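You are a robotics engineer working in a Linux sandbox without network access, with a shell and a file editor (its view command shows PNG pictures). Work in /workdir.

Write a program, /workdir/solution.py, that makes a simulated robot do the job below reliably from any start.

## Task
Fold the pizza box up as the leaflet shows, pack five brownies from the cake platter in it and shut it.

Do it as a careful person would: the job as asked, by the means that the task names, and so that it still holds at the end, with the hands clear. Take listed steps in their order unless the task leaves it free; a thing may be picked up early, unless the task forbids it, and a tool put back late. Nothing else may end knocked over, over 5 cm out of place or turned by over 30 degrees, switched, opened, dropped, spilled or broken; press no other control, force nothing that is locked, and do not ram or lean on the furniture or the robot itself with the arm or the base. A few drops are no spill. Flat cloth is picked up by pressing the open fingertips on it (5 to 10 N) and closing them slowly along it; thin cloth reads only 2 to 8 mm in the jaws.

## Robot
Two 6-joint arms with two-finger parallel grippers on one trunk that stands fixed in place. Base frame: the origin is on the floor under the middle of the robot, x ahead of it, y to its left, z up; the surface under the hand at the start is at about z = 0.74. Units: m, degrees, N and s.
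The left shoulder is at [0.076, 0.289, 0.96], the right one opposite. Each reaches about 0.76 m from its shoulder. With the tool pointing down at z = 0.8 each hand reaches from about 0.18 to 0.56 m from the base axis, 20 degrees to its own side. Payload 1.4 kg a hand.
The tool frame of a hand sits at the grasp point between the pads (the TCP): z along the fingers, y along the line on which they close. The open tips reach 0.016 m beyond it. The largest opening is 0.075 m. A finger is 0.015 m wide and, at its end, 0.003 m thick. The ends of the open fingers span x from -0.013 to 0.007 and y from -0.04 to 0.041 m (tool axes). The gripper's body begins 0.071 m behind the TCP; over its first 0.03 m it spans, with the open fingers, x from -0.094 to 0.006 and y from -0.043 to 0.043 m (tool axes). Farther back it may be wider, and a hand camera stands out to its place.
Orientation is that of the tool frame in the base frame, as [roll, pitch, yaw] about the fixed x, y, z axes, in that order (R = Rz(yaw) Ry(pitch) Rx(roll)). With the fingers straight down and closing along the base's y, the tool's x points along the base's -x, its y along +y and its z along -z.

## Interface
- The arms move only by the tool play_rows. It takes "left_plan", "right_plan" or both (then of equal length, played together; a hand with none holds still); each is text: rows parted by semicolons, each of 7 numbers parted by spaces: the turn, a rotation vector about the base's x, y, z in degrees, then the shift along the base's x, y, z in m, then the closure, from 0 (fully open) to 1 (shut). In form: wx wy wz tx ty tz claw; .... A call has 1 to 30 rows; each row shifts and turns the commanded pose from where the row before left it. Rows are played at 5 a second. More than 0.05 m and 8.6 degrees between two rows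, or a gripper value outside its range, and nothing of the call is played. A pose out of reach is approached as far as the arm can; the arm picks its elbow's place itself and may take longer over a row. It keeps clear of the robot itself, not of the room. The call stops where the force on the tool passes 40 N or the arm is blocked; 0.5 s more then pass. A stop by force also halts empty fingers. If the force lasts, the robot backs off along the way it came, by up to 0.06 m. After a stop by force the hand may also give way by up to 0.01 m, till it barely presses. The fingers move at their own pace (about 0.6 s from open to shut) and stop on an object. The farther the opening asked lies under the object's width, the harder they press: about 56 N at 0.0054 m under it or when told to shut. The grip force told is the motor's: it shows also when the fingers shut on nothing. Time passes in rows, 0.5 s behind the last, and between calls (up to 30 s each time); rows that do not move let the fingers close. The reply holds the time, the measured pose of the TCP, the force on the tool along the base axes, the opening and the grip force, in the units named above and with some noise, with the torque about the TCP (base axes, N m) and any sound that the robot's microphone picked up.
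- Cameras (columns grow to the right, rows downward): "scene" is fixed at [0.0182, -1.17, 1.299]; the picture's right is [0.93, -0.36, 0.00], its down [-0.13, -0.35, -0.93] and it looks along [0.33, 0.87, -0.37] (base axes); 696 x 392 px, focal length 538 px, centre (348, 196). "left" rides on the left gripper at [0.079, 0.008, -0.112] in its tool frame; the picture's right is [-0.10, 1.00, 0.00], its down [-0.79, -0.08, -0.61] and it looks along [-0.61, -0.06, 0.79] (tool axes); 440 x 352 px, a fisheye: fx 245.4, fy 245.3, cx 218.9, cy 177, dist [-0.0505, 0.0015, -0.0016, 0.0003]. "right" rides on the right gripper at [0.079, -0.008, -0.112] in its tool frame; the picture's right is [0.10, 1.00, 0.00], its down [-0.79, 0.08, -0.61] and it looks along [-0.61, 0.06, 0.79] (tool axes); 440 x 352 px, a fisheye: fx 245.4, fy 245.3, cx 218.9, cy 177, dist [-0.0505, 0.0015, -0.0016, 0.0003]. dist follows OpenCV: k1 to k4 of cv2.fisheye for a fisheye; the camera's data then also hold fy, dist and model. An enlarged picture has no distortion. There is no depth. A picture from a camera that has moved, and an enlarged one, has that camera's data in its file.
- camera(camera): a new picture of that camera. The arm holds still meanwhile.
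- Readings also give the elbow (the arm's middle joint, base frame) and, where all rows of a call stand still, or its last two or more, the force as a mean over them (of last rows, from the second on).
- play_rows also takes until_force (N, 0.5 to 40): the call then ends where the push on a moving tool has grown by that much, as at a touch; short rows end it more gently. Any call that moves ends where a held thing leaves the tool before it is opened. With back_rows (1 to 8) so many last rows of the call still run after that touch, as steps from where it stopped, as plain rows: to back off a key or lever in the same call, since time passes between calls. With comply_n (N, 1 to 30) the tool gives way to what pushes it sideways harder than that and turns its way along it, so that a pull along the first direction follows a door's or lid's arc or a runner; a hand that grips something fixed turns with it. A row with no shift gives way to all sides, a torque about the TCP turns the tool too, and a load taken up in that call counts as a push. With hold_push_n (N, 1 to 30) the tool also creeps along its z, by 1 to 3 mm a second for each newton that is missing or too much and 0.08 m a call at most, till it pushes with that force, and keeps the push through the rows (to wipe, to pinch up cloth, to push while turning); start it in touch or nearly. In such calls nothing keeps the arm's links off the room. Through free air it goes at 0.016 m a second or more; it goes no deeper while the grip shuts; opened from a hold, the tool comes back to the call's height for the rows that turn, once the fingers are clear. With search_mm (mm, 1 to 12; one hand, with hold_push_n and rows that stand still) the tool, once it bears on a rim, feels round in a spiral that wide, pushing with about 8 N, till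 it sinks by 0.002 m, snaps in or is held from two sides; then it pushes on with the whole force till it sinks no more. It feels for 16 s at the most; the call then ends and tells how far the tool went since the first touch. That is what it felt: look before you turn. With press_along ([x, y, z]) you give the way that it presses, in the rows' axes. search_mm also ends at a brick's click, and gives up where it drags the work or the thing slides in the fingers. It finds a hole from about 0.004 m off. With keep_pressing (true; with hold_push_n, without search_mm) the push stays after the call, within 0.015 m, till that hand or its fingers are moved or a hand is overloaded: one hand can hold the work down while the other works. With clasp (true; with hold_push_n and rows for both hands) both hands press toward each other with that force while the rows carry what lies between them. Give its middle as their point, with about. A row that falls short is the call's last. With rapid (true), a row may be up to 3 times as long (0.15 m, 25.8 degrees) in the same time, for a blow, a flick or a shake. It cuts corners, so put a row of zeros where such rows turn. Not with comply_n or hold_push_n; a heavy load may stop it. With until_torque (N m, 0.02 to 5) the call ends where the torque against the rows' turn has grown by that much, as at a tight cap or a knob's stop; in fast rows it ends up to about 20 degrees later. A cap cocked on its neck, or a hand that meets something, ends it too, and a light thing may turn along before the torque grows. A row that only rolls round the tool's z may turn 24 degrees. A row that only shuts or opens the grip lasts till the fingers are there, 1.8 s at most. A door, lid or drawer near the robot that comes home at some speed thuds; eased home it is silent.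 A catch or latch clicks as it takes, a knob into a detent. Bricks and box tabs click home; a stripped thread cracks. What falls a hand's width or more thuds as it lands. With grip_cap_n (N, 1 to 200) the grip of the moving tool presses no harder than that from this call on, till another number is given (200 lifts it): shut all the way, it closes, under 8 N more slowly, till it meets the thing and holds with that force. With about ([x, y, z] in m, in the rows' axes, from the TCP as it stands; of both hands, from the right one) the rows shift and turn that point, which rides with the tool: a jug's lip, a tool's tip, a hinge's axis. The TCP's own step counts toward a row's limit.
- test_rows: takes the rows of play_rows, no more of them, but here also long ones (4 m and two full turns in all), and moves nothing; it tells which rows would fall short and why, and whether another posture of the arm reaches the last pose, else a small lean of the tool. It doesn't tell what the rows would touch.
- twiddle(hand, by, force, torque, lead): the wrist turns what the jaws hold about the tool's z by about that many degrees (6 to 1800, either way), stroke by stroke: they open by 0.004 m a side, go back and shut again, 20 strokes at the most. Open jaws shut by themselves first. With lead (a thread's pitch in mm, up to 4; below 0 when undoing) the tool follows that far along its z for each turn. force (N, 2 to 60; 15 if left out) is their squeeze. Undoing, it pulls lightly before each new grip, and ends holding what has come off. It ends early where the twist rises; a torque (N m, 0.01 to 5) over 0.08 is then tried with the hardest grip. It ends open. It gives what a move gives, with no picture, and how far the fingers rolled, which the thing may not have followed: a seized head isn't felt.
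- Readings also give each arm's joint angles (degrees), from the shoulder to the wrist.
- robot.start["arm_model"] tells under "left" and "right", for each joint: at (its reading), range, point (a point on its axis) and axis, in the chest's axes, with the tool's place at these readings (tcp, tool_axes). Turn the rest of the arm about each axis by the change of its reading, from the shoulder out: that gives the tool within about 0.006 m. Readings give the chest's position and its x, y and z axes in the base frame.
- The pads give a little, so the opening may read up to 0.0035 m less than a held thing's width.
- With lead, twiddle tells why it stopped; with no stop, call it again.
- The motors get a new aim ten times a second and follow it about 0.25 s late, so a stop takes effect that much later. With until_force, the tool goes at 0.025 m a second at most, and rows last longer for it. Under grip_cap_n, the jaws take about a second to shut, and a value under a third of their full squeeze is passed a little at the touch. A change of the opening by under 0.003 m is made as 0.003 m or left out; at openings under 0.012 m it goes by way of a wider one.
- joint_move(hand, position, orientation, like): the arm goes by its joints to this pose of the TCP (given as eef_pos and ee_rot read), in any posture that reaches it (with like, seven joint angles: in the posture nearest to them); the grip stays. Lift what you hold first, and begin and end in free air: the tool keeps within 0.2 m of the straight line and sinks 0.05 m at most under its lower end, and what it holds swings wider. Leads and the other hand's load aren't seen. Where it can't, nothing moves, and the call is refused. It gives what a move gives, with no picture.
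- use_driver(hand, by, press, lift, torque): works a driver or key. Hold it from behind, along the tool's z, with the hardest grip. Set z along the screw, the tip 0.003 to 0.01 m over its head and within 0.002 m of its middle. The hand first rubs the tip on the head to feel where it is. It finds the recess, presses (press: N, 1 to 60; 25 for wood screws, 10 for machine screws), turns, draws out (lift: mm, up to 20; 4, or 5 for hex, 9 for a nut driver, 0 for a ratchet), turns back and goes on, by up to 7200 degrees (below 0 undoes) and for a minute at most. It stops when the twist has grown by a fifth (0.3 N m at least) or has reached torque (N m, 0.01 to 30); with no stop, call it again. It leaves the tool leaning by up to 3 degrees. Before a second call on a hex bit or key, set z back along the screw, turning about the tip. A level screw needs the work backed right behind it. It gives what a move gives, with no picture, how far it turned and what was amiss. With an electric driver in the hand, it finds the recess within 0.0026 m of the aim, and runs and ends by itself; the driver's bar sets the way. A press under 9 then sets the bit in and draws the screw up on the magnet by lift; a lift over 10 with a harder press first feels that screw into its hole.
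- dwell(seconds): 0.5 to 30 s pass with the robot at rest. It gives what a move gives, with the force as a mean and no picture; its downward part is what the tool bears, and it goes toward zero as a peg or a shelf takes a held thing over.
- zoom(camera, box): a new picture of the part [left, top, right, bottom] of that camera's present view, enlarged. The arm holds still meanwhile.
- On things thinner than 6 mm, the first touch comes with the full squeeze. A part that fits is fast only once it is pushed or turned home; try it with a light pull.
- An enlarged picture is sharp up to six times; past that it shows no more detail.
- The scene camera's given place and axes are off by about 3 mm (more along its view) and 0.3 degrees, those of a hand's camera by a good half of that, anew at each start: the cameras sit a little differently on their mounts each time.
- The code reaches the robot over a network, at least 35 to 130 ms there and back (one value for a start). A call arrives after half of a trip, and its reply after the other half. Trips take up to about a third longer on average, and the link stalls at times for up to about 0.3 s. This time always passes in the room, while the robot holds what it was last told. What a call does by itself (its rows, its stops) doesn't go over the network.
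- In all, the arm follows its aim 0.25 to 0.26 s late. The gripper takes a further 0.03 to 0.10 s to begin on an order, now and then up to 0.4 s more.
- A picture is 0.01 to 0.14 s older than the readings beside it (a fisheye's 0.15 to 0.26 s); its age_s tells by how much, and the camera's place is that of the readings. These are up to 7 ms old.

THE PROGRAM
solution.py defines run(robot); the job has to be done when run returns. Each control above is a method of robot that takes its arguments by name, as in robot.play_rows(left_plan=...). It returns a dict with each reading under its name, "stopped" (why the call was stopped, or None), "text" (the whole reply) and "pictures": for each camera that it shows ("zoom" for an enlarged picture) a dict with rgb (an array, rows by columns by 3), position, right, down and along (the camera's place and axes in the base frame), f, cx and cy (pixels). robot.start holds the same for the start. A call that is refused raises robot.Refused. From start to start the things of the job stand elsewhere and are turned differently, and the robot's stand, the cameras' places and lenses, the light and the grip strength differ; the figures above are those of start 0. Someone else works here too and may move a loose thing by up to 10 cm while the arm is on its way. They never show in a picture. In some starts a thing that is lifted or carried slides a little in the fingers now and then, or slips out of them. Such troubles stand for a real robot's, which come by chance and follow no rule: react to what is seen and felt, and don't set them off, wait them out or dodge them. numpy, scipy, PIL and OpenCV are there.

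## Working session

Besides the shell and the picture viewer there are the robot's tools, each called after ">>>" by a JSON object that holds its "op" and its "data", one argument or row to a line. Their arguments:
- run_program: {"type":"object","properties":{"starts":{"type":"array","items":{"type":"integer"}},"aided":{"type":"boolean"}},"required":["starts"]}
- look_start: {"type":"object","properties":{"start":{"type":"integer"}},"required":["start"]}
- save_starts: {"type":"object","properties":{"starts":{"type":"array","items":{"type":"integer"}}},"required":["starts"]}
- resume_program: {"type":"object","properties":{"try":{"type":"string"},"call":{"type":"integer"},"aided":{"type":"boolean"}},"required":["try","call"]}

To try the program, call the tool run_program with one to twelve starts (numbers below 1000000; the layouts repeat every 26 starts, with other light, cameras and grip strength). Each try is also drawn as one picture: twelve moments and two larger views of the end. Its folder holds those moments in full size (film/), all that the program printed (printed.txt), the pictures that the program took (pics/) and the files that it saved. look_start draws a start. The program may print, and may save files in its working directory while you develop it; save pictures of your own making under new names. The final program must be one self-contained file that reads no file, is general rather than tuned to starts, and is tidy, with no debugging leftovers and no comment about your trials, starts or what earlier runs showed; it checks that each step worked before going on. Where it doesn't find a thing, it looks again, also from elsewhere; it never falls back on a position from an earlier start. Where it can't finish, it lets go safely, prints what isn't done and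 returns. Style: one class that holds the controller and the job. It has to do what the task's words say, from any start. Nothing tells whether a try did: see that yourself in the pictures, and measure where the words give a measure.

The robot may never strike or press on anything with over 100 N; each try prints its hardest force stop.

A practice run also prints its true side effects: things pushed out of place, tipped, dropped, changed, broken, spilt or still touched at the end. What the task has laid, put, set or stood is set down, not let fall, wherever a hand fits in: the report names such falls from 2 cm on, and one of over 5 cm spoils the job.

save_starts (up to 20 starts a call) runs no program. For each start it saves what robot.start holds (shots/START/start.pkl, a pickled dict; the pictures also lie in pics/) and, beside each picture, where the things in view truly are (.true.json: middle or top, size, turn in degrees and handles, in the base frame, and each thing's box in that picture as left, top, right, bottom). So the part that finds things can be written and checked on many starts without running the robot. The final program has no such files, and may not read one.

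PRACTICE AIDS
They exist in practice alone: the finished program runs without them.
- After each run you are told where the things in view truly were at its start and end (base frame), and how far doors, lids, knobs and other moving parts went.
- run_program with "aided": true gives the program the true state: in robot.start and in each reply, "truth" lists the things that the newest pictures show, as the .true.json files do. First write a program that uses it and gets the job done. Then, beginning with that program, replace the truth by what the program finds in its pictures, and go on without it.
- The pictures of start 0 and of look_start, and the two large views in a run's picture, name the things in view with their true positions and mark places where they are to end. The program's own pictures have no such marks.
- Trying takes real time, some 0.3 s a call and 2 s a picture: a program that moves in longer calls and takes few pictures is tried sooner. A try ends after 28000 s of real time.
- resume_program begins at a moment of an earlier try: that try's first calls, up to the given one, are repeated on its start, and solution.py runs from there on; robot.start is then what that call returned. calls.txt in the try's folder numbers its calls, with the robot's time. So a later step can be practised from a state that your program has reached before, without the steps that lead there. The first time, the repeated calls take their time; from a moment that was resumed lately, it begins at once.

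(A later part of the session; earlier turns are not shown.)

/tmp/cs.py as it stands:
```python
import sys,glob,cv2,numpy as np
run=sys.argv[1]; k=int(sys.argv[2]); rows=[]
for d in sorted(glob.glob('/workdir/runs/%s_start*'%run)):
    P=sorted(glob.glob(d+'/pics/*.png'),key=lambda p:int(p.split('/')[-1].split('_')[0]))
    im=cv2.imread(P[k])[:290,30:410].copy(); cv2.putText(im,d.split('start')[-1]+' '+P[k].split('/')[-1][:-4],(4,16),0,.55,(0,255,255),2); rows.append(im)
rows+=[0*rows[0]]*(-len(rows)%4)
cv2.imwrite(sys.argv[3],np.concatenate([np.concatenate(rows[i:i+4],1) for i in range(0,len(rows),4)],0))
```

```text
truly, at the end (base frame, m): pizza box wall top middle [0.369, 0.248, 0.793], turned to 86.4 degrees (shut 90.0, open 0.0); pizza box front wall middle [0.369, 0.252, 0.767], turned to 89.5 degrees (shut 90.0, open 0.0); pizza box inner wall middle [0.369, 0.245, 0.768], turned to 92.8 degrees (shut 90.0, open 0.0); pizza box lid middle [0.368, 0.143, 0.789], turned to 93.9 degrees (shut 90.0, open 0.0); pizza box right side middle [0.272, 0.151, 0.767], turned to 90.1 degrees (shut 90.0, open 0.0); pizza box right lid wing middle [0.277, 0.147, 0.769], turned to 92.3 degrees (shut 90.0, open 0.0); pizza box left side middle [0.464, 0.149, 0.767], turned to 90.3 degrees (shut 90.0, open 0.0); yellow t-shirt middle [0.673, 0.459, 0.773], its own corners (two of the hem, then the upper outer ends) [[0.658, 0.416, 0.741], [0.653, 0.47, 0.741], [0.654, 0.558, 0.741], [0.725, 0.414, 0.741]], the middle of its top edge [0.675, 0.489, 0.797], 19% lying open; folded teal t-shirt middle [0.665, -0.33, 0.771], turned -89.0 degrees; folded blue t-shirt middle [0.675, -0.326, 0.75], turned -91.0 degrees
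truly, parts that move: pizza box back wall turns from 90 (shut) to 0 (open) degrees: -0 at the start, -2 to 88.3 on the way, 88.3 at the end; pizza box right back ear turns from 90 (shut) to 0 (open) degrees: 0 at the start, -76.3 to 172 on the way, 102.5 at the end; pizza box inner wall turns from 90 (shut) to 0 (open) degrees: 0 at the start, 0 to 138.1 on the way, 92.8 at the end; pizza box wall top turns from 90 (shut) to 0 (open) degrees: -0 at the start, -0 to 89.5 on the way, 86.4 at the end; pizza box right side turns from 90 (shut) to 0 (open) degrees: 0 at the start, 0 to 160.3 on the way, 90.1 at the end; pizza box front wall turns from 90 (shut) to 0 (open) degrees: -0 at the start, -0.1 to 90.7 on the way, 89.5 at the end; pizza box right front ear turns from 90 (shut) to 0 (open) degrees: -0 at the start, -76.3 to 136.2 on the way, 89.6 at the end; pizza box lid turns from 90 (shut) to 0 (open) degrees: 0 at the start, -3.5 to 93.9 on the way, 93.9 at the end

start 132: the program ran to its end; ended at 903 s after 446 calls; force stops 9, the hardest at 54 N; side effects: none; picture: runs/108_start132/film.png
truly, at the start (base frame, m): pizza box middle [0.351, -0.021, 0.741], turned 173.0 degrees; brownie middle [0.563, -0.164, 0.757], turned -88.0 degrees; pizza box inside top [0.351, -0.023, 0.743], turned 173.0 degrees; brownie middle [0.562, 0.069, 0.757], turned -87.0 degrees; brownie middle [0.562, -0.086, 0.757], turned -91.0 degrees; brownie middle [0.562, -0.241, 0.757], turned -87.0 degrees; brownie middle [0.561, -0.009, 0.757], turned -92.0 degrees; pizza box right side middle [0.23, -0.006, 0.741], turned to 0.0 degrees (shut 90.0, open 0.0); pizza box back wall middle [0.335, -0.148, 0.741], turned to -0.0 degrees (shut 90.0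, open 0.0); pizza box right front ear middle [0.246, 0.12, 0.741], turned to -0.0 degrees (shut 90.0, open 0.0); pizza box right back ear middle [0.214, -0.132, 0.741], turned to 0.0 degrees (shut 90.0, open 0.0); pizza box lid middle [0.32, -0.269, 0.741], turned to 0.0 degrees (shut 90.0, open 0.0); pizza box right lid wing middle [0.208, -0.258, 0.741], turned to 0.0 degrees (shut 90.0, open 0.0); pizza box front wall middle [0.367, 0.105, 0.741], turned to -0.0 degrees (shut 90.0, open 0.0); pizza box wall top middle [0.371, 0.134, 0.741], turned to -0.0 degrees (shut 90.0, open 0.0); pizza box inner wall middle [0.374, 0.162, 0.741], turned to 0.0 degrees (shut 90.0, open 0.0)
truly, at the end (base frame, m): pizza box wall top middle [0.338, 0.251, 0.793], turned to 88.9 degrees (shut 90.0, open 0.0); pizza box front wall middle [0.338, 0.255, 0.767], turned to 89.4 degrees (shut 90.0, open 0.0); pizza box inner wall middle [0.338, 0.248, 0.768], turned to 90.3 degrees (shut 90.0, open 0.0); pizza box lid flap middle [0.338, 0.243, 0.765], turned to 86.1 degrees (shut 90.0, open 0.0); pizza box lid middle [0.338, 0.146, 0.789], turned to 93.8 degrees (shut 90.0, open 0.0); pizza box right side middle [0.242, 0.153, 0.767], turned to 90.5 degrees (shut 90.0, open 0.0); pizza box right lid wing middle [0.247, 0.149, 0.769], turned to 92.8 degrees (shut 90.0, open 0.0); pizza box left side middle [0.434, 0.153, 0.767], turned to 90.6 degrees (shut 90.0, open 0.0); folded teal t-shirt middle [0.665, -0.429, 0.771], turned -89.0 degrees; folded blue t-shirt middle [0.675, -0.425, 0.75], turned -91.0 degrees
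truly, parts that move: pizza box right side turns from 90 (shut) to 0 (open) degrees: 0 at the start, 0 to 160.5 on the way, 90.5 at the end; pizza box back wall turns from 90 (shut) to 0 (open) degrees: -0 at the start, -1.4 to 88.3 on the way, 88.3 at the end; pizza box right front ear turns from 90 (shut) to 0 (open) degrees: -0 at the start, -77.1 to 137.5 on the way, 89.6 at the end; pizza box right back ear turns from 90 (shut) to 0 (open) degrees: 0 at the start, -77 to 172 on the way, 102.3 at the end; pizza box lid turns from 90 (shut) to 0 (open) degrees: 0 at the start, -7.8 to 93.8 on the way, 93.8 at the end; pizza box right lid wing turns from 90 (shut) to 0 (open) degrees: 0 at the start, 0 to 157.8 on the way, 92.8 at the end; pizza box front wall turns from 90 (shut) to 0 (open) degrees: -0 at the start, -0.1 to 90.7 on the way, 89.4 at the end; pizza box wall top turns from 90 (shut) to 0 (open) degrees: -0 at the start, -1.1 to 90.3 on the way, 88.9 at the end

start 133: the program ran to its end; ended at 941 s after 438 calls; force stops 9, the hardest at 51 N; side effects: none; picture: runs/108_start133/film.png
truly, at the start (base frame, m): pizza box middle [0.379, -0.087, 0.741], turned 165.0 degrees; brownie middle [0.616, 0.11, 0.757], turned -87.0 degrees; pizza box inside top [0.379, -0.089, 0.743], turned 165.0 degrees; brownie middle [0.615, -0.2, 0.757], turned -87.0 degrees; brownie middle [0.615, -0.045, 0.757], turned -91.0 degrees; brownie middle [0.614, 0.033, 0.757], turned -92.0 degrees; brownie middle [0.616, -0.122, 0.757], turned -88.0 degrees; pizza box back wall middle [0.346, -0.21, 0.741], turned to -0.0 degrees (shut 90.0, open 0.0); pizza box right back ear middle [0.228, -0.177, 0.741], turned to 0.0 degrees (shut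 90.0, open 0.0); pizza box left back ear middle [0.464, -0.242, 0.741], turned to 0.0 degrees (shut 90.0, open 0.0); pizza box right front ear middle [0.295, 0.068, 0.741], turned to -0.0 degrees (shut 90.0, open 0.0); pizza box lid middle [0.314, -0.328, 0.741], turned to -0.0 degrees (shut 90.0, open 0.0); pizza box right side middle [0.262, -0.055, 0.741], turned to -0.0 degrees (shut 90.0, open 0.0); pizza box left side middle [0.497, -0.119, 0.741], turned to 0.0 degrees (shut 90.0, open 0.0); pizza box inner wall middle [0.428, 0.091, 0.741], turned to 0.0 degrees (shut 90.0, open 0.0); pizza box wall top middle [0.42, 0.064, 0.741], turned to -0.0 degrees (shut 90.0, open 0.0)
truly, at the end (base frame, m): pizza box wall top middle [0.36, 0.246, 0.793], turned to 88.4 degrees (shut 90.0, open 0.0); pizza box front wall middle [0.36, 0.25, 0.767], turned to 89.4 degrees (shut 90.0, open 0.0); pizza box inner wall middle [0.36, 0.242, 0.768], turned to 90.8 degrees (shut 90.0, open 0.0); pizza box lid flap middle [0.36, 0.238, 0.765], turned to 86.0 degrees (shut 90.0, open 0.0); pizza box lid middle [0.359, 0.141, 0.789], turned to 93.8 degrees (shut 90.0, open 0.0); pizza box right side middle [0.262, 0.149, 0.767], turned to 90.1 degrees (shut 90.0, open 0.0); pizza box right lid wing middle [0.268, 0.145, 0.769], turned to 92.4 degrees (shut 90.0, open 0.0); pizza box left side middle [0.455, 0.147, 0.767], turned to 90.8 degrees (shut 90.0, open 0.0)
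truly, parts that move: pizza box back wall turns from 90 (shut) to 0 (open) degrees: -0 at the start, -3.4 to 90.9 on the way, 24.4 at the end; pizza box right back ear turns from 90 (shut) to 0 (open) degrees: 0 at the start, -76.5 to 172 on the way, 102.5 at the end; pizza box left back ear turns from 90 (shut) to 0 (open) degrees: 0 at the start, -65.3 to 172 on the way, 102.7 at the end; pizza box right front ear turns from 90 (shut) to 0 (open) degrees: -0 at the start, -76.6 to 136.1 on the way, 89.6 at the end; pizza box lid turns from 90 (shut) to 0 (open) degrees: -0 at the start, -2.6 to 93.9 on the way, 93.8 at the end; pizza box right side turns from 90 (shut) to 0 (open) degrees: -0 at the start, -0 to 160.4 on the way, 90.1 at the end; pizza box left side turns from 90 (shut) to 0 (open) degrees: 0 at the start, 0 to 156.8 on the way, 90.8 at the end; pizza box inner wall turns from 90 (shut) to 0 (open) degrees: 0 at the start, 0 to 139.7 on the way, 90.8 at the end

start 134: the program ran to its end; ended at 948 s after 456 calls; force stops 5, the hardest at 49 N; side effects: none; picture: runs/108_start134/film.png
truly, at the start (base frame, m): pizza box middle [0.474, 0.182, 0.741], turned 177.0 degrees; brownie middle [0.665, -0.1, 0.757], turned -87.0 degrees; pizza box inside top [0.474, 0.181, 0.743], turned 177.0 degrees; brownie middle [0.666, -0.022, 0.757], turned -88.0 degrees; brownie middle [0.665, 0.055, 0.757], turned -91.0 degrees; brownie middle [0.664, 0.133, 0.757], turned -92.0 degrees; brownie middle [0.666, 0.21, 0.757], turned -87.0 degrees; pizza box right side middle [0.352, 0.188, 0.741], turned to 0.0 degrees (shut 90.0, open 0.0); pizza box right back ear middle [0.346, 0.062, 0.741], turned to 0.0 degrees (shut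 90.0, open 0.0); pizza box right front ear middle [0.359, 0.316, 0.741], turned to -0.0 degrees (shut 90.0, open 0.0); pizza box back wall middle [0.468, 0.055, 0.741], turned to -0.0 degrees (shut 90.0, open 0.0); pizza box right lid wing middle [0.35, -0.065, 0.741], turned to 0.0 degrees (shut 90.0, open 0.0); pizza box front wall middle [0.48, 0.309, 0.741], turned to -0.0 degrees (shut 90.0, open 0.0); pizza box wall top middle [0.482, 0.338, 0.741], turned to -0.0 degrees (shut 90.0, open 0.0); pizza box lid middle [0.462, -0.067, 0.741], turned to 0.0 degrees (shut 90.0, open 0.0); pizza box inner wall middle [0.483, 0.367, 0.741], turned to 0.0 degrees (shut 90.0, open 0.0)
truly, at the end (base frame, m): pizza box wall top middle [0.361, 0.259, 0.793], turned to 90.0 degrees (shut 90.0, open 0.0); pizza box front wall middle [0.361, 0.262, 0.767], turned to 89.4 degrees (shut 90.0, open 0.0); pizza box inner wall middle [0.361, 0.255, 0.767], turned to 89.2 degrees (shut 90.0, open 0.0); pizza box lid flap middle [0.361, 0.251, 0.765], turned to 86.2 degrees (shut 90.0, open 0.0); pizza box lid middle [0.361, 0.154, 0.789], turned to 93.7 degrees (shut 90.0, open 0.0); pizza box right side middle [0.265, 0.16, 0.767], turned to 90.8 degrees (shut 90.0, open 0.0); pizza box right lid wing middle [0.27, 0.157, 0.769], turned to 92.6 degrees (shut 90.0, open 0.0); pizza box left side middle [0.457, 0.16, 0.767], turned to 90.6 degrees (shut 90.0, open 0.0)
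truly, parts that move: pizza box right side turns from 90 (shut) to 0 (open) degrees: 0 at the start, 0 to 160.5 on the way, 90.8 at the end; pizza box right back ear turns from 90 (shut) to 0 (open) degrees: 0 at the start, -77 to 172 on the way, 96.9 at the end; pizza box right front ear turns from 90 (shut) to 0 (open) degrees: -0 at the start, -77 to 137.9 on the way, 89.6 at the end; pizza box back wall turns from 90 (shut) to 0 (open) degrees: -0 at the start, -1.3 to 23.9 on the way, 23.8 at the end; pizza box right lid wing turns from 90 (shut) to 0 (open) degrees: 0 at the start, 0 to 157.3 on the way, 92.6 at the end; pizza box front wall turns from 90 (shut) to 0 (open) degrees: -0 at the start, -0 to 90.6 on the way, 89.4 at the end; pizza box wall top turns from 90 (shut) to 0 (open) degrees: -0 at the start, -0.2 to 91.3 on the way, 90 at the end; pizza box lid turns from 90 (shut) to 0 (open) degrees: 0 at the start, -3.7 to 93.7 on the way, 93.7 at the end

start 135: the program ran to its end; ended at 885 s after 421 calls; force stops 5, the hardest at 52 N; side effects: none; picture: runs/108_start135/film.png
truly, at the start (base frame, m): pizza box middle [0.426, -0.003, 0.741], turned -179.0 degrees; brownie middle [0.616, 0.11, 0.757], turned -87.0 degrees; pizza box inside top [0.426, -0.005, 0.743], turned -179.0 degrees; brownie middle [0.616, -0.122, 0.757], turned -88.0 degrees; brownie middle [0.615, -0.2, 0.757], turned -87.0 degrees; brownie middle [0.614, 0.033, 0.757], turned -92.0 degrees; brownie middle [0.615, -0.045, 0.757], turned -91.0 degrees; pizza box right front ear middle [0.3, 0.121, 0.741], turned to -0.0 degrees (shut 90.0, open 0.0); pizza box right side middle [0.303, -0.006, 0.741], turned to 0.0 degrees (shut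 90.0, open 0.0); pizza box front wall middle [0.422, 0.124, 0.741], turned to -0.0 degrees (shut 90.0, open 0.0); pizza box wall top middle [0.422, 0.153, 0.741], turned to -0.0 degrees (shut 90.0, open 0.0); pizza box inner wall middle [0.421, 0.181, 0.741], turned to 0.0 degrees (shut 90.0, open 0.0); pizza box lid flap middle [0.435, -0.37, 0.741], turned to 0.0 degrees (shut 90.0, open 0.0); pizza box right lid wing middle [0.32, -0.259, 0.741], turned to 0.0 degrees (shut 90.0, open 0.0); pizza box right back ear middle [0.307, -0.133, 0.741], turned to 0.0 degrees (shut 90.0, open 0.0); pizza box back wall middle [0.429, -0.13, 0.741], turned to -0.0 degrees (shut 90.0, open 0.0)
truly, at the end (base frame, m): pizza box wall top middle [0.358, 0.25, 0.793], turned to 89.7 degrees (shut 90.0, open 0.0); pizza box front wall middle [0.358, 0.253, 0.767], turned to 89.4 degrees (shut 90.0, open 0.0); pizza box inner wall middle [0.358, 0.246, 0.767], turned to 89.5 degrees (shut 90.0, open 0.0); pizza box lid flap middle [0.358, 0.242, 0.765], turned to 85.7 degrees (shut 90.0, open 0.0); pizza box lid middle [0.358, 0.144, 0.789], turned to 94.1 degrees (shut 90.0, open 0.0); pizza box right side middle [0.262, 0.151, 0.767], turned to 90.0 degrees (shut 90.0, open 0.0); pizza box right lid wing middle [0.267, 0.147, 0.769], turned to 92.2 degrees (shut 90.0, open 0.0); pizza box left side middle [0.455, 0.151, 0.767], turned to 90.4 degrees (shut 90.0, open 0.0)
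truly, parts that move: pizza box right front ear turns from 90 (shut) to 0 (open) degrees: -0 at the start, -76.4 to 134.9 on the way, 89.6 at the end; pizza box right side turns from 90 (shut) to 0 (open) degrees: 0 at the start, 0 to 160.4 on the way, 90 at the end; pizza box front wall turns from 90 (shut) to 0 (open) degrees: -0 at the start, -0.1 to 90.7 on the way, 89.4 at the end; pizza box wall top turns from 90 (shut) to 0 (open) degrees: -0 at the start, -0.3 to 90 on the way, 89.7 at the end; pizza box inner wall turns from 90 (shut) to 0 (open) degrees: 0 at the start, 0 to 138.3 on the way, 89.5 at the end; pizza box lid flap turns from 90 (shut) to 0 (open) degrees: 0 at the start, -24.8 to 134.3 on the way, 85.7 at the end; pizza box right lid wing turns from 90 (shut) to 0 (open) degrees: 0 at the start, 0 to 156.8 on the way, 92.2 at the end; pizza box right back ear turns from 90 (shut) to 0 (open) degrees: 0 at the start, -76.4 to 172 on the way, 102.6 at the end

start 136: the program ran to its end; ended at 896 s after 431 calls; force stops 5, the hardest at 46 N; side effects: none; picture: runs/108_start136/film.png
truly, at the start (base frame, m): pizza box middle [0.28, -0.1, 0.741], turned -169.0 degrees; brownie middle [0.515, -0.095, 0.757], turned -91.0 degrees; pizza box inside top [0.28, -0.102, 0.743], turned -169.0 degrees; brownie middle [0.514, -0.017, 0.757], turned -92.0 degrees; brownie middle [0.516, 0.06, 0.757], turned -87.0 degrees; brownie middle [0.515, -0.25, 0.757], turned -87.0 degrees; brownie middle [0.516, -0.172, 0.757], turned -88.0 degrees; pizza box wall top middle [0.249, 0.053, 0.741], turned to -0.0 degrees (shut 90.0, open 0.0); pizza box inner wall middle [0.244, 0.081, 0.741], turned to 0.0 degrees (shut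 90.0, open 0.0); pizza box front wall middle [0.255, 0.025, 0.741], turned to -0.0 degrees (shut 90.0, open 0.0); pizza box back wall middle [0.305, -0.225, 0.741], turned to -0.0 degrees (shut 90.0, open 0.0); pizza box left front ear middle [0.375, 0.049, 0.741], turned to -0.0 degrees (shut 90.0, open 0.0); pizza box left back ear middle [0.424, -0.2, 0.741], turned to 0.0 degrees (shut 90.0, open 0.0); pizza box lid middle [0.329, -0.344, 0.741], turned to 0.0 degrees (shut 90.0, open 0.0); pizza box right back ear middle [0.185, -0.248, 0.741], turned to 0.0 degrees (shut 90.0, open 0.0); pizza box right front ear middle [0.135, 0.001, 0.741], turned to -0.0 degrees (shut 90.0, open 0.0)
truly, at the end (base frame, m): pizza box wall top middle [0.372, 0.243, 0.793], turned to 86.6 degrees (shut 90.0, open 0.0); pizza box front wall middle [0.372, 0.246, 0.767], turned to 89.5 degrees (shut 90.0, open 0.0); pizza box inner wall middle [0.372, 0.239, 0.768], turned to 92.6 degrees (shut 90.0, open 0.0); pizza box lid middle [0.369, 0.138, 0.789], turned to 93.7 degrees (shut 90.0, open 0.0); folded teal t-shirt middle [0.615, -0.43, 0.771], turned -89.0 degrees; pizza box right side middle [0.273, 0.147, 0.767], turned to 90.2 degrees (shut 90.0, open 0.0); yellow t-shirt middle [0.623, 0.359, 0.773], its own corners (two of the hem, then the upper outer ends) [[0.608, 0.316, 0.741], [0.603, 0.37, 0.741], [0.604, 0.458, 0.741], [0.675, 0.314, 0.741]], the middle of its top edge [0.625, 0.389, 0.797], 19% lying open; pizza box right lid wing middle [0.278, 0.143, 0.769], turned to 92.7 degrees (shut 90.0, open 0.0); folded blue t-shirt middle [0.625, -0.426, 0.75], turned -91.0 degrees; pizza box left side middle [0.465, 0.141, 0.767], turned to 90.4 degrees (shut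 90.0, open 0.0)
truly, parts that move: pizza box wall top turns from 90 (shut) to 0 (open) degrees: -0 at the start, -1.1 to 89.9 on the way, 86.6 at the end; pizza box inner wall turns from 90 (shut) to 0 (open) degrees: 0 at the start, 0 to 139.2 on the way, 92.6 at the end; pizza box front wall turns from 90 (shut) to 0 (open) degrees: -0 at the start, -0.1 to 90.7 on the way, 89.5 at the end; pizza box back wall turns from 90 (shut) to 0 (open) degrees: -0 at the start, -2.4 to 90.9 on the way, 88.4 at the end; pizza box left front ear turns from 90 (shut) to 0 (open) degrees: -0 at the start, -71 to 127.6 on the way, 89.6 at the end; pizza box left back ear turns from 90 (shut) to 0 (open) degrees: 0 at the start, -73.1 to 172 on the way, 102.9 at the end; pizza box lid turns from 90 (shut) to 0 (open) degrees: 0 at the start, -4.2 to 93.7 on the way, 93.7 at the end; pizza box right back ear turns from 90 (shut) to 0 (open) degrees: 0 at the start, -76.7 to 172 on the way, 99.2 at the end

start 137: the program ran to its end; ended at 877 s after 424 calls; force stops 5, the hardest at 48 N; side effects: none; picture: runs/108_start137/film.png
truly, at the start (base frame, m): pizza box middle [0.446, 0.147, 0.741], turned 180.0 degrees; brownie middle [0.666, -0.022, 0.757], turned -88.0 degrees; pizza box inside top [0.446, 0.145, 0.743], turned 180.0 degrees; brownie middle [0.664, 0.133, 0.757], turned -92.0 degrees; brownie middle [0.666, 0.21, 0.757], turned -87.0 degrees; brownie middle [0.665, -0.1, 0.757], turned -87.0 degrees; brownie middle [0.665, 0.055, 0.757], turned -91.0 degrees; pizza box right side middle [0.324, 0.147, 0.741], turned to 0.0 degrees (shut 90.0, open 0.0); pizza box right lid wing middle [0.334, -0.105, 0.741], turned to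 0.0 degrees (shut 90.0, open 0.0); pizza box right front ear middle [0.325, 0.275, 0.741], turned to -0.0 degrees (shut 90.0, open 0.0); pizza box right back ear middle [0.324, 0.021, 0.741], turned to 0.0 degrees (shut 90.0, open 0.0); pizza box front wall middle [0.447, 0.274, 0.741], turned to -0.0 degrees (shut 90.0, open 0.0); pizza box lid middle [0.446, -0.102, 0.741], turned to 0.0 degrees (shut 90.0, open 0.0); pizza box back wall middle [0.446, 0.02, 0.741], turned to -0.0 degrees (shut 90.0, open 0.0); pizza box wall top middle [0.447, 0.303, 0.741], turned to -0.0 degrees (shut 90.0, open 0.0); pizza box inner wall middle [0.447, 0.332, 0.741], turned to 0.0 degrees (shut 90.0, open 0.0)
truly, at the end (base frame, m): pizza box wall top middle [0.369, 0.24, 0.793], turned to 88.0 degrees (shut 90.0, open 0.0); pizza box front wall middle [0.369, 0.244, 0.767], turned to 89.4 degrees (shut 90.0, open 0.0); pizza box inner wall middle [0.369, 0.237, 0.768], turned to 91.1 degrees (shut 90.0, open 0.0); pizza box lid middle [0.365, 0.135, 0.789], turned to 93.7 degrees (shut 90.0, open 0.0); pizza box right side middle [0.269, 0.145, 0.767], turned to 90.3 degrees (shut 90.0, open 0.0); pizza box right lid wing middle [0.274, 0.141, 0.769], turned to 92.6 degrees (shut 90.0, open 0.0); pizza box left side middle [0.461, 0.138, 0.767], turned to 90.3 degrees (shut 90.0, open 0.0)
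truly, parts that move: pizza box right side turns from 90 (shut) to 0 (open) degrees: 0 at the start, 0 to 160.8 on the way, 90.3 at the end; pizza box right lid wing turns from 90 (shut) to 0 (open) degrees: 0 at the start, 0 to 157.6 on the way, 92.6 at the end; pizza box right front ear turns from 90 (shut) to 0 (open) degrees: -0 at the start, -77.9 to 137 on the way, 89.6 at the end; pizza box right back ear turns from 90 (shut) to 0 (open) degrees: 0 at the start, -77.8 to 172 on the way, 102.6 at the end; pizza box front wall turns from 90 (shut) to 0 (open) degrees: -0 at the start, -0.2 to 90.7 on the way, 89.4 at the end; pizza box lid turns from 90 (shut) to 0 (open) degrees: 0 at the start, -2.7 to 93.8 on the way, 93.7 at the end; pizza box back wall turns from 90 (shut) to 0 (open) degrees: -0 at the start, -0.2 to 88.8 on the way, 88.8 at the end; pizza box wall top turns from 90 (shut) to 0 (open) degrees: -0 at the start, -0.2 to 89.4 on the way, 88 at the end

start 138: the program ran to its end; ended at 944 s after 451 calls; force stops 4, the hardest at 48 N; side effects: none; picture: runs/108_start138/film.png
truly, at the start (base frame, m): pizza box middle [0.287, -0.085, 0.741], turned 171.0 degrees; brownie middle [0.514, -0.017, 0.757], turned -92.0 degrees; pizza box inside top [0.286, -0.087, 0.743], turned 171.0 degrees; brownie middle [0.515, -0.095, 0.757], turned -91.0 degrees; brownie middle [0.516, 0.06, 0.757], turned -87.0 degrees; brownie middle [0.516, -0.172, 0.757], turned -88.0 degrees; brownie middle [0.515, -0.25, 0.757], turned -87.0 degrees; pizza box inner wall middle [0.315, 0.097, 0.741], turned to 0.0 degrees (shut 90.0, open 0.0); pizza box wall top middle [0.311, 0.069, 0.741], turned to -0.0 degrees (shut 90.0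, open 0.0); pizza box front wall middle [0.306, 0.04, 0.741], turned to -0.0 degrees (shut 90.0, open 0.0); pizza box left front ear middle [0.427, 0.022, 0.741], turned to -0.0 degrees (shut 90.0, open 0.0); pizza box back wall middle [0.267, -0.211, 0.741], turned to -0.0 degrees (shut 90.0, open 0.0); pizza box right front ear middle [0.186, 0.06, 0.741], turned to -0.0 degrees (shut 90.0, open 0.0); pizza box lid middle [0.248, -0.332, 0.741], turned to 0.0 degrees (shut 90.0, open 0.0); pizza box left back ear middle [0.387, -0.23, 0.741], turned to 0.0 degrees (shut 90.0, open 0.0); pizza box left lid wing middle [0.358, -0.352, 0.741], turned to 0.0 degrees (shut 90.0, open 0.0)
truly, at the end (base frame, m): pizza box inside top [0.366, 0.145, 0.743], turned 178.0 degrees; pizza box wall top middle [0.369, 0.245, 0.793], turned to 86.9 degrees (shut 90.0, open 0.0); pizza box front wall middle [0.369, 0.248, 0.767], turned to 89.4 degrees (shut 90.0, open 0.0); pizza box inner wall middle [0.369, 0.241, 0.768], turned to 92.3 degrees (shut 90.0, open 0.0); pizza box lid middle [0.366, 0.14, 0.789], turned to 93.9 degrees (shut 90.0, open 0.0); pizza box right side middle [0.269, 0.15, 0.767], turned to 89.7 degrees (shut 90.0, open 0.0); pizza box right lid wing middle [0.275, 0.146, 0.769], turned to 93.3 degrees (shut 90.0, open 0.0); folded teal t-shirt middle [0.615, -0.43, 0.771], turned -89.0 degrees; yellow t-shirt middle [0.623, 0.359, 0.773], its own corners (two of the hem, then the upper outer ends) [[0.608, 0.316, 0.741], [0.603, 0.37, 0.741], [0.604, 0.458, 0.741], [0.675, 0.314, 0.741]], the middle of its top edge [0.625, 0.389, 0.797], 19% lying open; folded blue t-shirt middle [0.625, -0.426, 0.75], turned -91.0 degrees; pizza box left side middle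 [0.462, 0.143, 0.767], turned to 90.6 degrees (shut 90.0, open 0.0)
truly, parts that move: pizza box inner wall turns from 90 (shut) to 0 (open) degrees: 0 at the start, 0 to 138 on the way, 92.3 at the end; pizza box wall top turns from 90 (shut) to 0 (open) degrees: -0 at the start, -0.9 to 88.4 on the way, 86.9 at the end; pizza box front wall turns from 90 (shut) to 0 (open) degrees: -0 at the start, -0 to 91.1 on the way, 89.4 at the end; pizza box left front ear turns from 90 (shut) to 0 (open) degrees: -0 at the start, -56.7 to 129.2 on the way, 89.6 at the end; pizza box back wall turns from 90 (shut) to 0 (open) degrees: -0 at the start, -1.5 to 88.2 on the way, 88.2 at the end; pizza box right front ear turns from 90 (shut) to 0 (open) degrees: -0 at the start, -74.9 to 130.9 on the way, 89.6 at the end; pizza box lid turns from 90 (shut) to 0 (open) degrees: 0 at the start, -6.9 to 93.9 on the way, 93.9 at the end; pizza box left back ear turns from 90 (shut) to 0 (open) degrees: 0 at the start, -63.5 to 172 on the way, 102.6 at the end

start 139: the program ran to its end; ended at 923 s after 438 calls; force stops 4, the hardest at 50 N; side effects: none; picture: runs/108_start139/film.png
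truly, at the start (base frame, m): pizza box middle [0.357, 0.06, 0.741], turned -178.0 degrees; brownie middle [0.565, 0.055, 0.757], turned -91.0 degrees; pizza box inside top [0.357, 0.058, 0.743], turned -178.0 degrees; brownie middle [0.564, 0.133, 0.757], turned -92.0 degrees; brownie middle [0.565, -0.1, 0.757], turned -87.0 degrees; brownie middle [0.566, -0.022, 0.757], turned -88.0 degrees; brownie middle [0.566, 0.21, 0.757], turned -87.0 degrees; pizza box wall top middle [0.351, 0.216, 0.741], turned to -0.0 degrees (shut 90.0, open 0.0); pizza box inner wall middle [0.35, 0.244, 0.741], turned to 0.0 degrees (shut 90.0, open 0.0); pizza box back wall middle [0.362, -0.067, 0.741], turned to -0.0 degrees (shut 90.0, open 0.0); pizza box front wall middle [0.352, 0.187, 0.741], turned to -0.0 degrees (shut 90.0, open 0.0); pizza box right back ear middle [0.24, -0.072, 0.741], turned to 0.0 degrees (shut 90.0, open 0.0); pizza box right front ear middle [0.23, 0.183, 0.741], turned to -0.0 degrees (shut 90.0, open 0.0); pizza box lid middle [0.367, -0.189, 0.741], turned to 0.0 degrees (shut 90.0, open 0.0); pizza box right lid wing middle [0.255, -0.197, 0.741], turned to 0.0 degrees (shut 90.0, open 0.0); pizza box left front ear middle [0.474, 0.192, 0.741], turned to -0.0 degrees (shut 90.0, open 0.0)
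truly, at the end (base frame, m): pizza box wall top middle [0.357, 0.252, 0.793], turned to 87.7 degrees (shut 90.0, open 0.0); pizza box front wall middle [0.357, 0.255, 0.767], turned to 89.4 degrees (shut 90.0, open 0.0); pizza box inner wall middle [0.357, 0.248, 0.768], turned to 91.5 degrees (shut 90.0, open 0.0); pizza box lid flap middle [0.357, 0.243, 0.765], turned to 85.9 degrees (shut 90.0, open 0.0); pizza box lid middle [0.355, 0.146, 0.789], turned to 93.9 degrees (shut 90.0, open 0.0); pizza box right side middle [0.259, 0.155, 0.767], turned to 89.8 degrees (shut 90.0, open 0.0); pizza box right lid wing middle [0.264, 0.151, 0.769], turned to 92.8 degrees (shut 90.0, open 0.0); pizza box left side middle [0.452, 0.151, 0.767], turned to 89.8 degrees (shut 90.0, open 0.0); yellow t-shirt middle [0.673, 0.509, 0.773], its own corners (two of the hem, then the upper outer ends) [[0.658, 0.466, 0.741], [0.653, 0.52, 0.741], [0.654, 0.608, 0.741], [0.725, 0.464, 0.741]], the middle of its top edge [0.675, 0.539, 0.797], 19% lying open
truly, parts that move: pizza box wall top turns from 90 (shut) to 0 (open) degrees: -0 at the start, -0.1 to 89.1 on the way, 87.7 at the end; pizza box inner wall turns from 90 (shut) to 0 (open) degrees: 0 at the start, 0 to 128.7 on the way, 91.5 at the end; pizza box back wall turns from 90 (shut) to 0 (open) degrees: -0 at the start, -3.2 to 90.9 on the way, 88.9 at the end; pizza box front wall turns from 90 (shut) to 0 (open) degrees: -0 at the start, -0 to 90.6 on the way, 89.4 at the end; pizza box right back ear turns from 90 (shut) to 0 (open) degrees: 0 at the start, -77.4 to 172 on the way, 102.5 at the end; pizza box right front ear turns from 90 (shut) to 0 (open) degrees: -0 at the start, -77.4 to 130.7 on the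 way, 89.6 at the end; pizza box lid turns from 90 (shut) to 0 (open) degrees: 0 at the start, -2.9 to 94 on the way, 93.9 at the end; pizza box right lid wing turns from 90 (shut) to 0 (open) degrees: 0 at the start, 0 to 158.2 on the way, 92.8 at the end
```

```bash
cd /workdir; md5sum solution.py /tmp/final_v3.py; wc -c runs/108_start*/printed.txt | tail -1; python3 /tmp/cs.py 108 -1 /tmp/a.png; python3 /tmp/cs.py 108 -5 /tmp/b.png; for d in runs/108_start*; do echo $(basename $d) $(ls $d/pics/*.png | wc -l); done | xargs; ls runs/108_start132; grep -c . runs/108_start132/calls.txt; grep -v "play_rows$\|camera$" runs/108_start132/calls.txt | head
```

```text
fc48cd57cbc704f9c14d0362f2a0fab3  solution.py
fc48cd57cbc704f9c14d0362f2a0fab3  /tmp/final_v3.py
0 total
108_start128 82 108_start129 74 108_start130 82 108_start131 76 108_start132 76 108_start133 76 108_start134 83 108_start135 74 108_start136 77 108_start137 76 108_start138 83 108_start139 78
calls.txt
film
film.png
pics
printed.txt
solution.py
446
```

View /tmp/a.png

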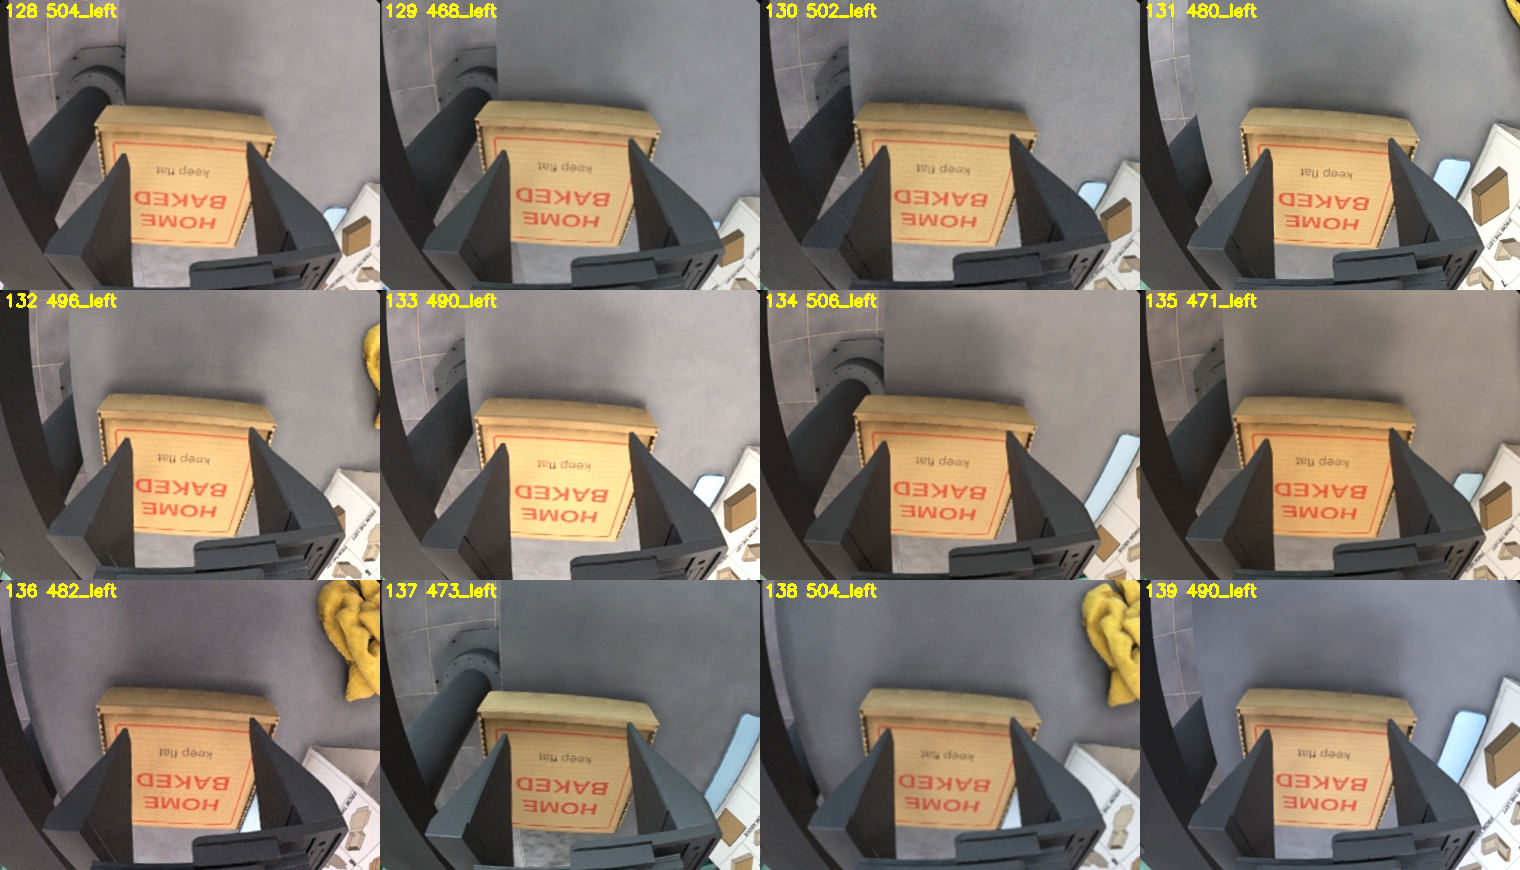

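View /tmp/b.png

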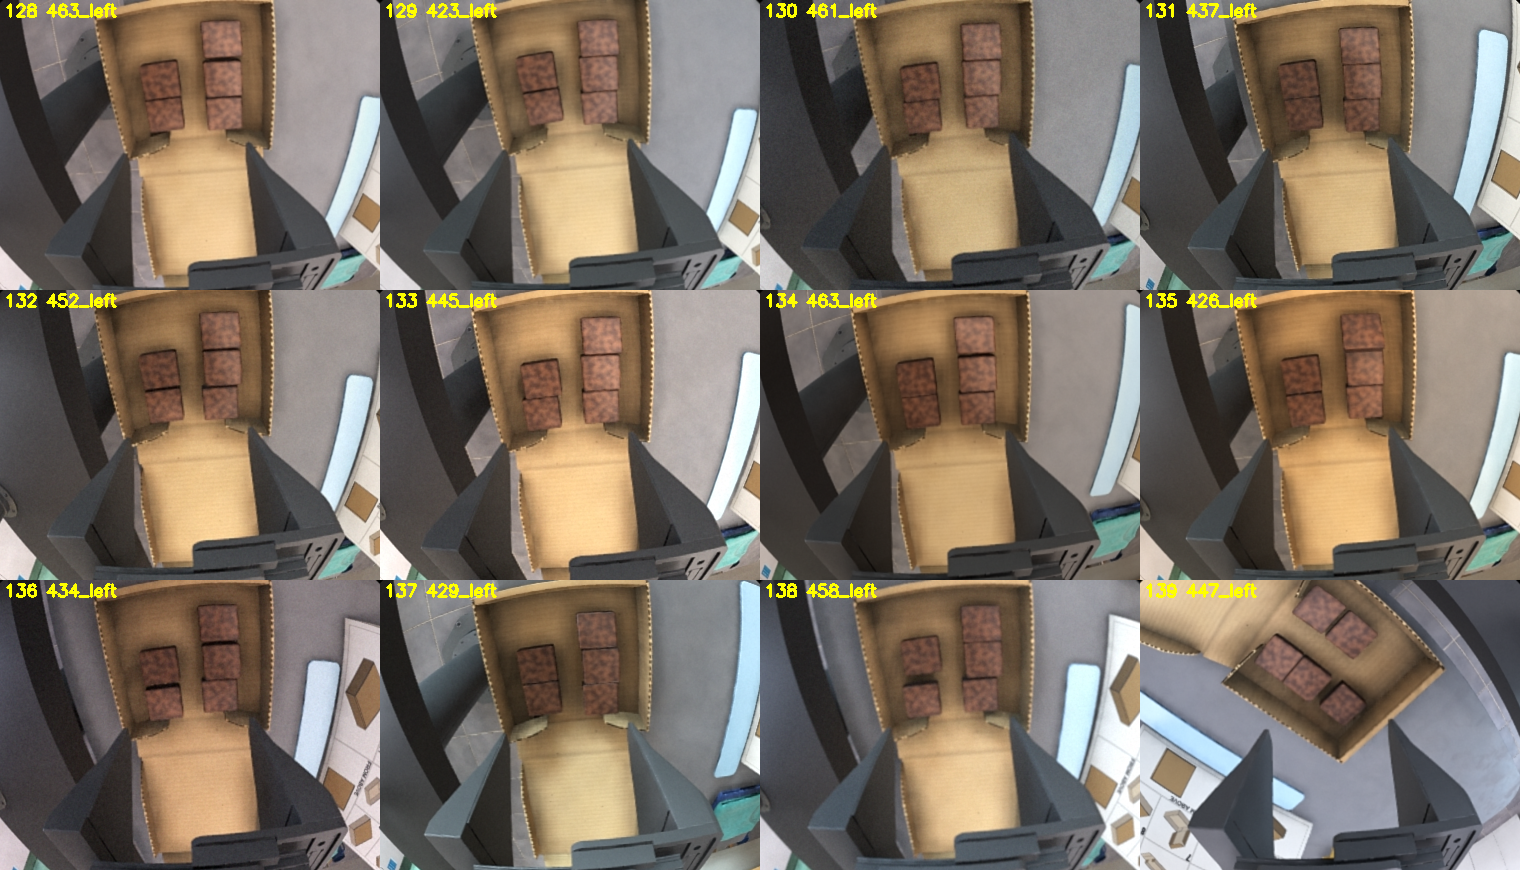

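```bash
cd /workdir; grep -n -i "truth\|open(\|pickle\|debug\|TODO\|trial\|earlier run\|start [0-9]\|print(\|^import\|^from\|^class" solution.py; sed -n 1,14p solution.py; python3 -m pyflakes solution.py 2>&1 | head
```

```text
7:import re
8:from collections import namedtuple
9:from functools import partial
10:from itertools import product
12:import cv2
13:import numpy as np
14:from scipy.ndimage import center_of_mass, map_coordinates
15:from scipy.spatial.transform import Rotation
386:class GiveUp(Exception):
414:class PizzaBoxJob:
554:            def pose(trial):
555:                moved, turned = self.eye_in_box(hand, picture, trial)
1972:            print('Stopped: %s. Not done: %s.' % (trouble, '; '.join(name for name, _ in steps)))
"""Fold a pizza box from its flat blank, pack five brownies in it and shut it.

Frames: "base" is the robot's frame. The "box" frame sits on the table under the middle of the box's floor,
with X across the box (away from the robot), Y toward its front wall and Z up. Lengths are in m, forces in N,
angles in degrees except in the arm's joints and in the estimator's state, which are in radians.
"""
import re
from collections import namedtuple
from functools import partial
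from itertools import product

import cv2
import numpy as np
from scipy.ndimage import center_of_mass, map_coordinates
python3.13: No module named pyflakes
```

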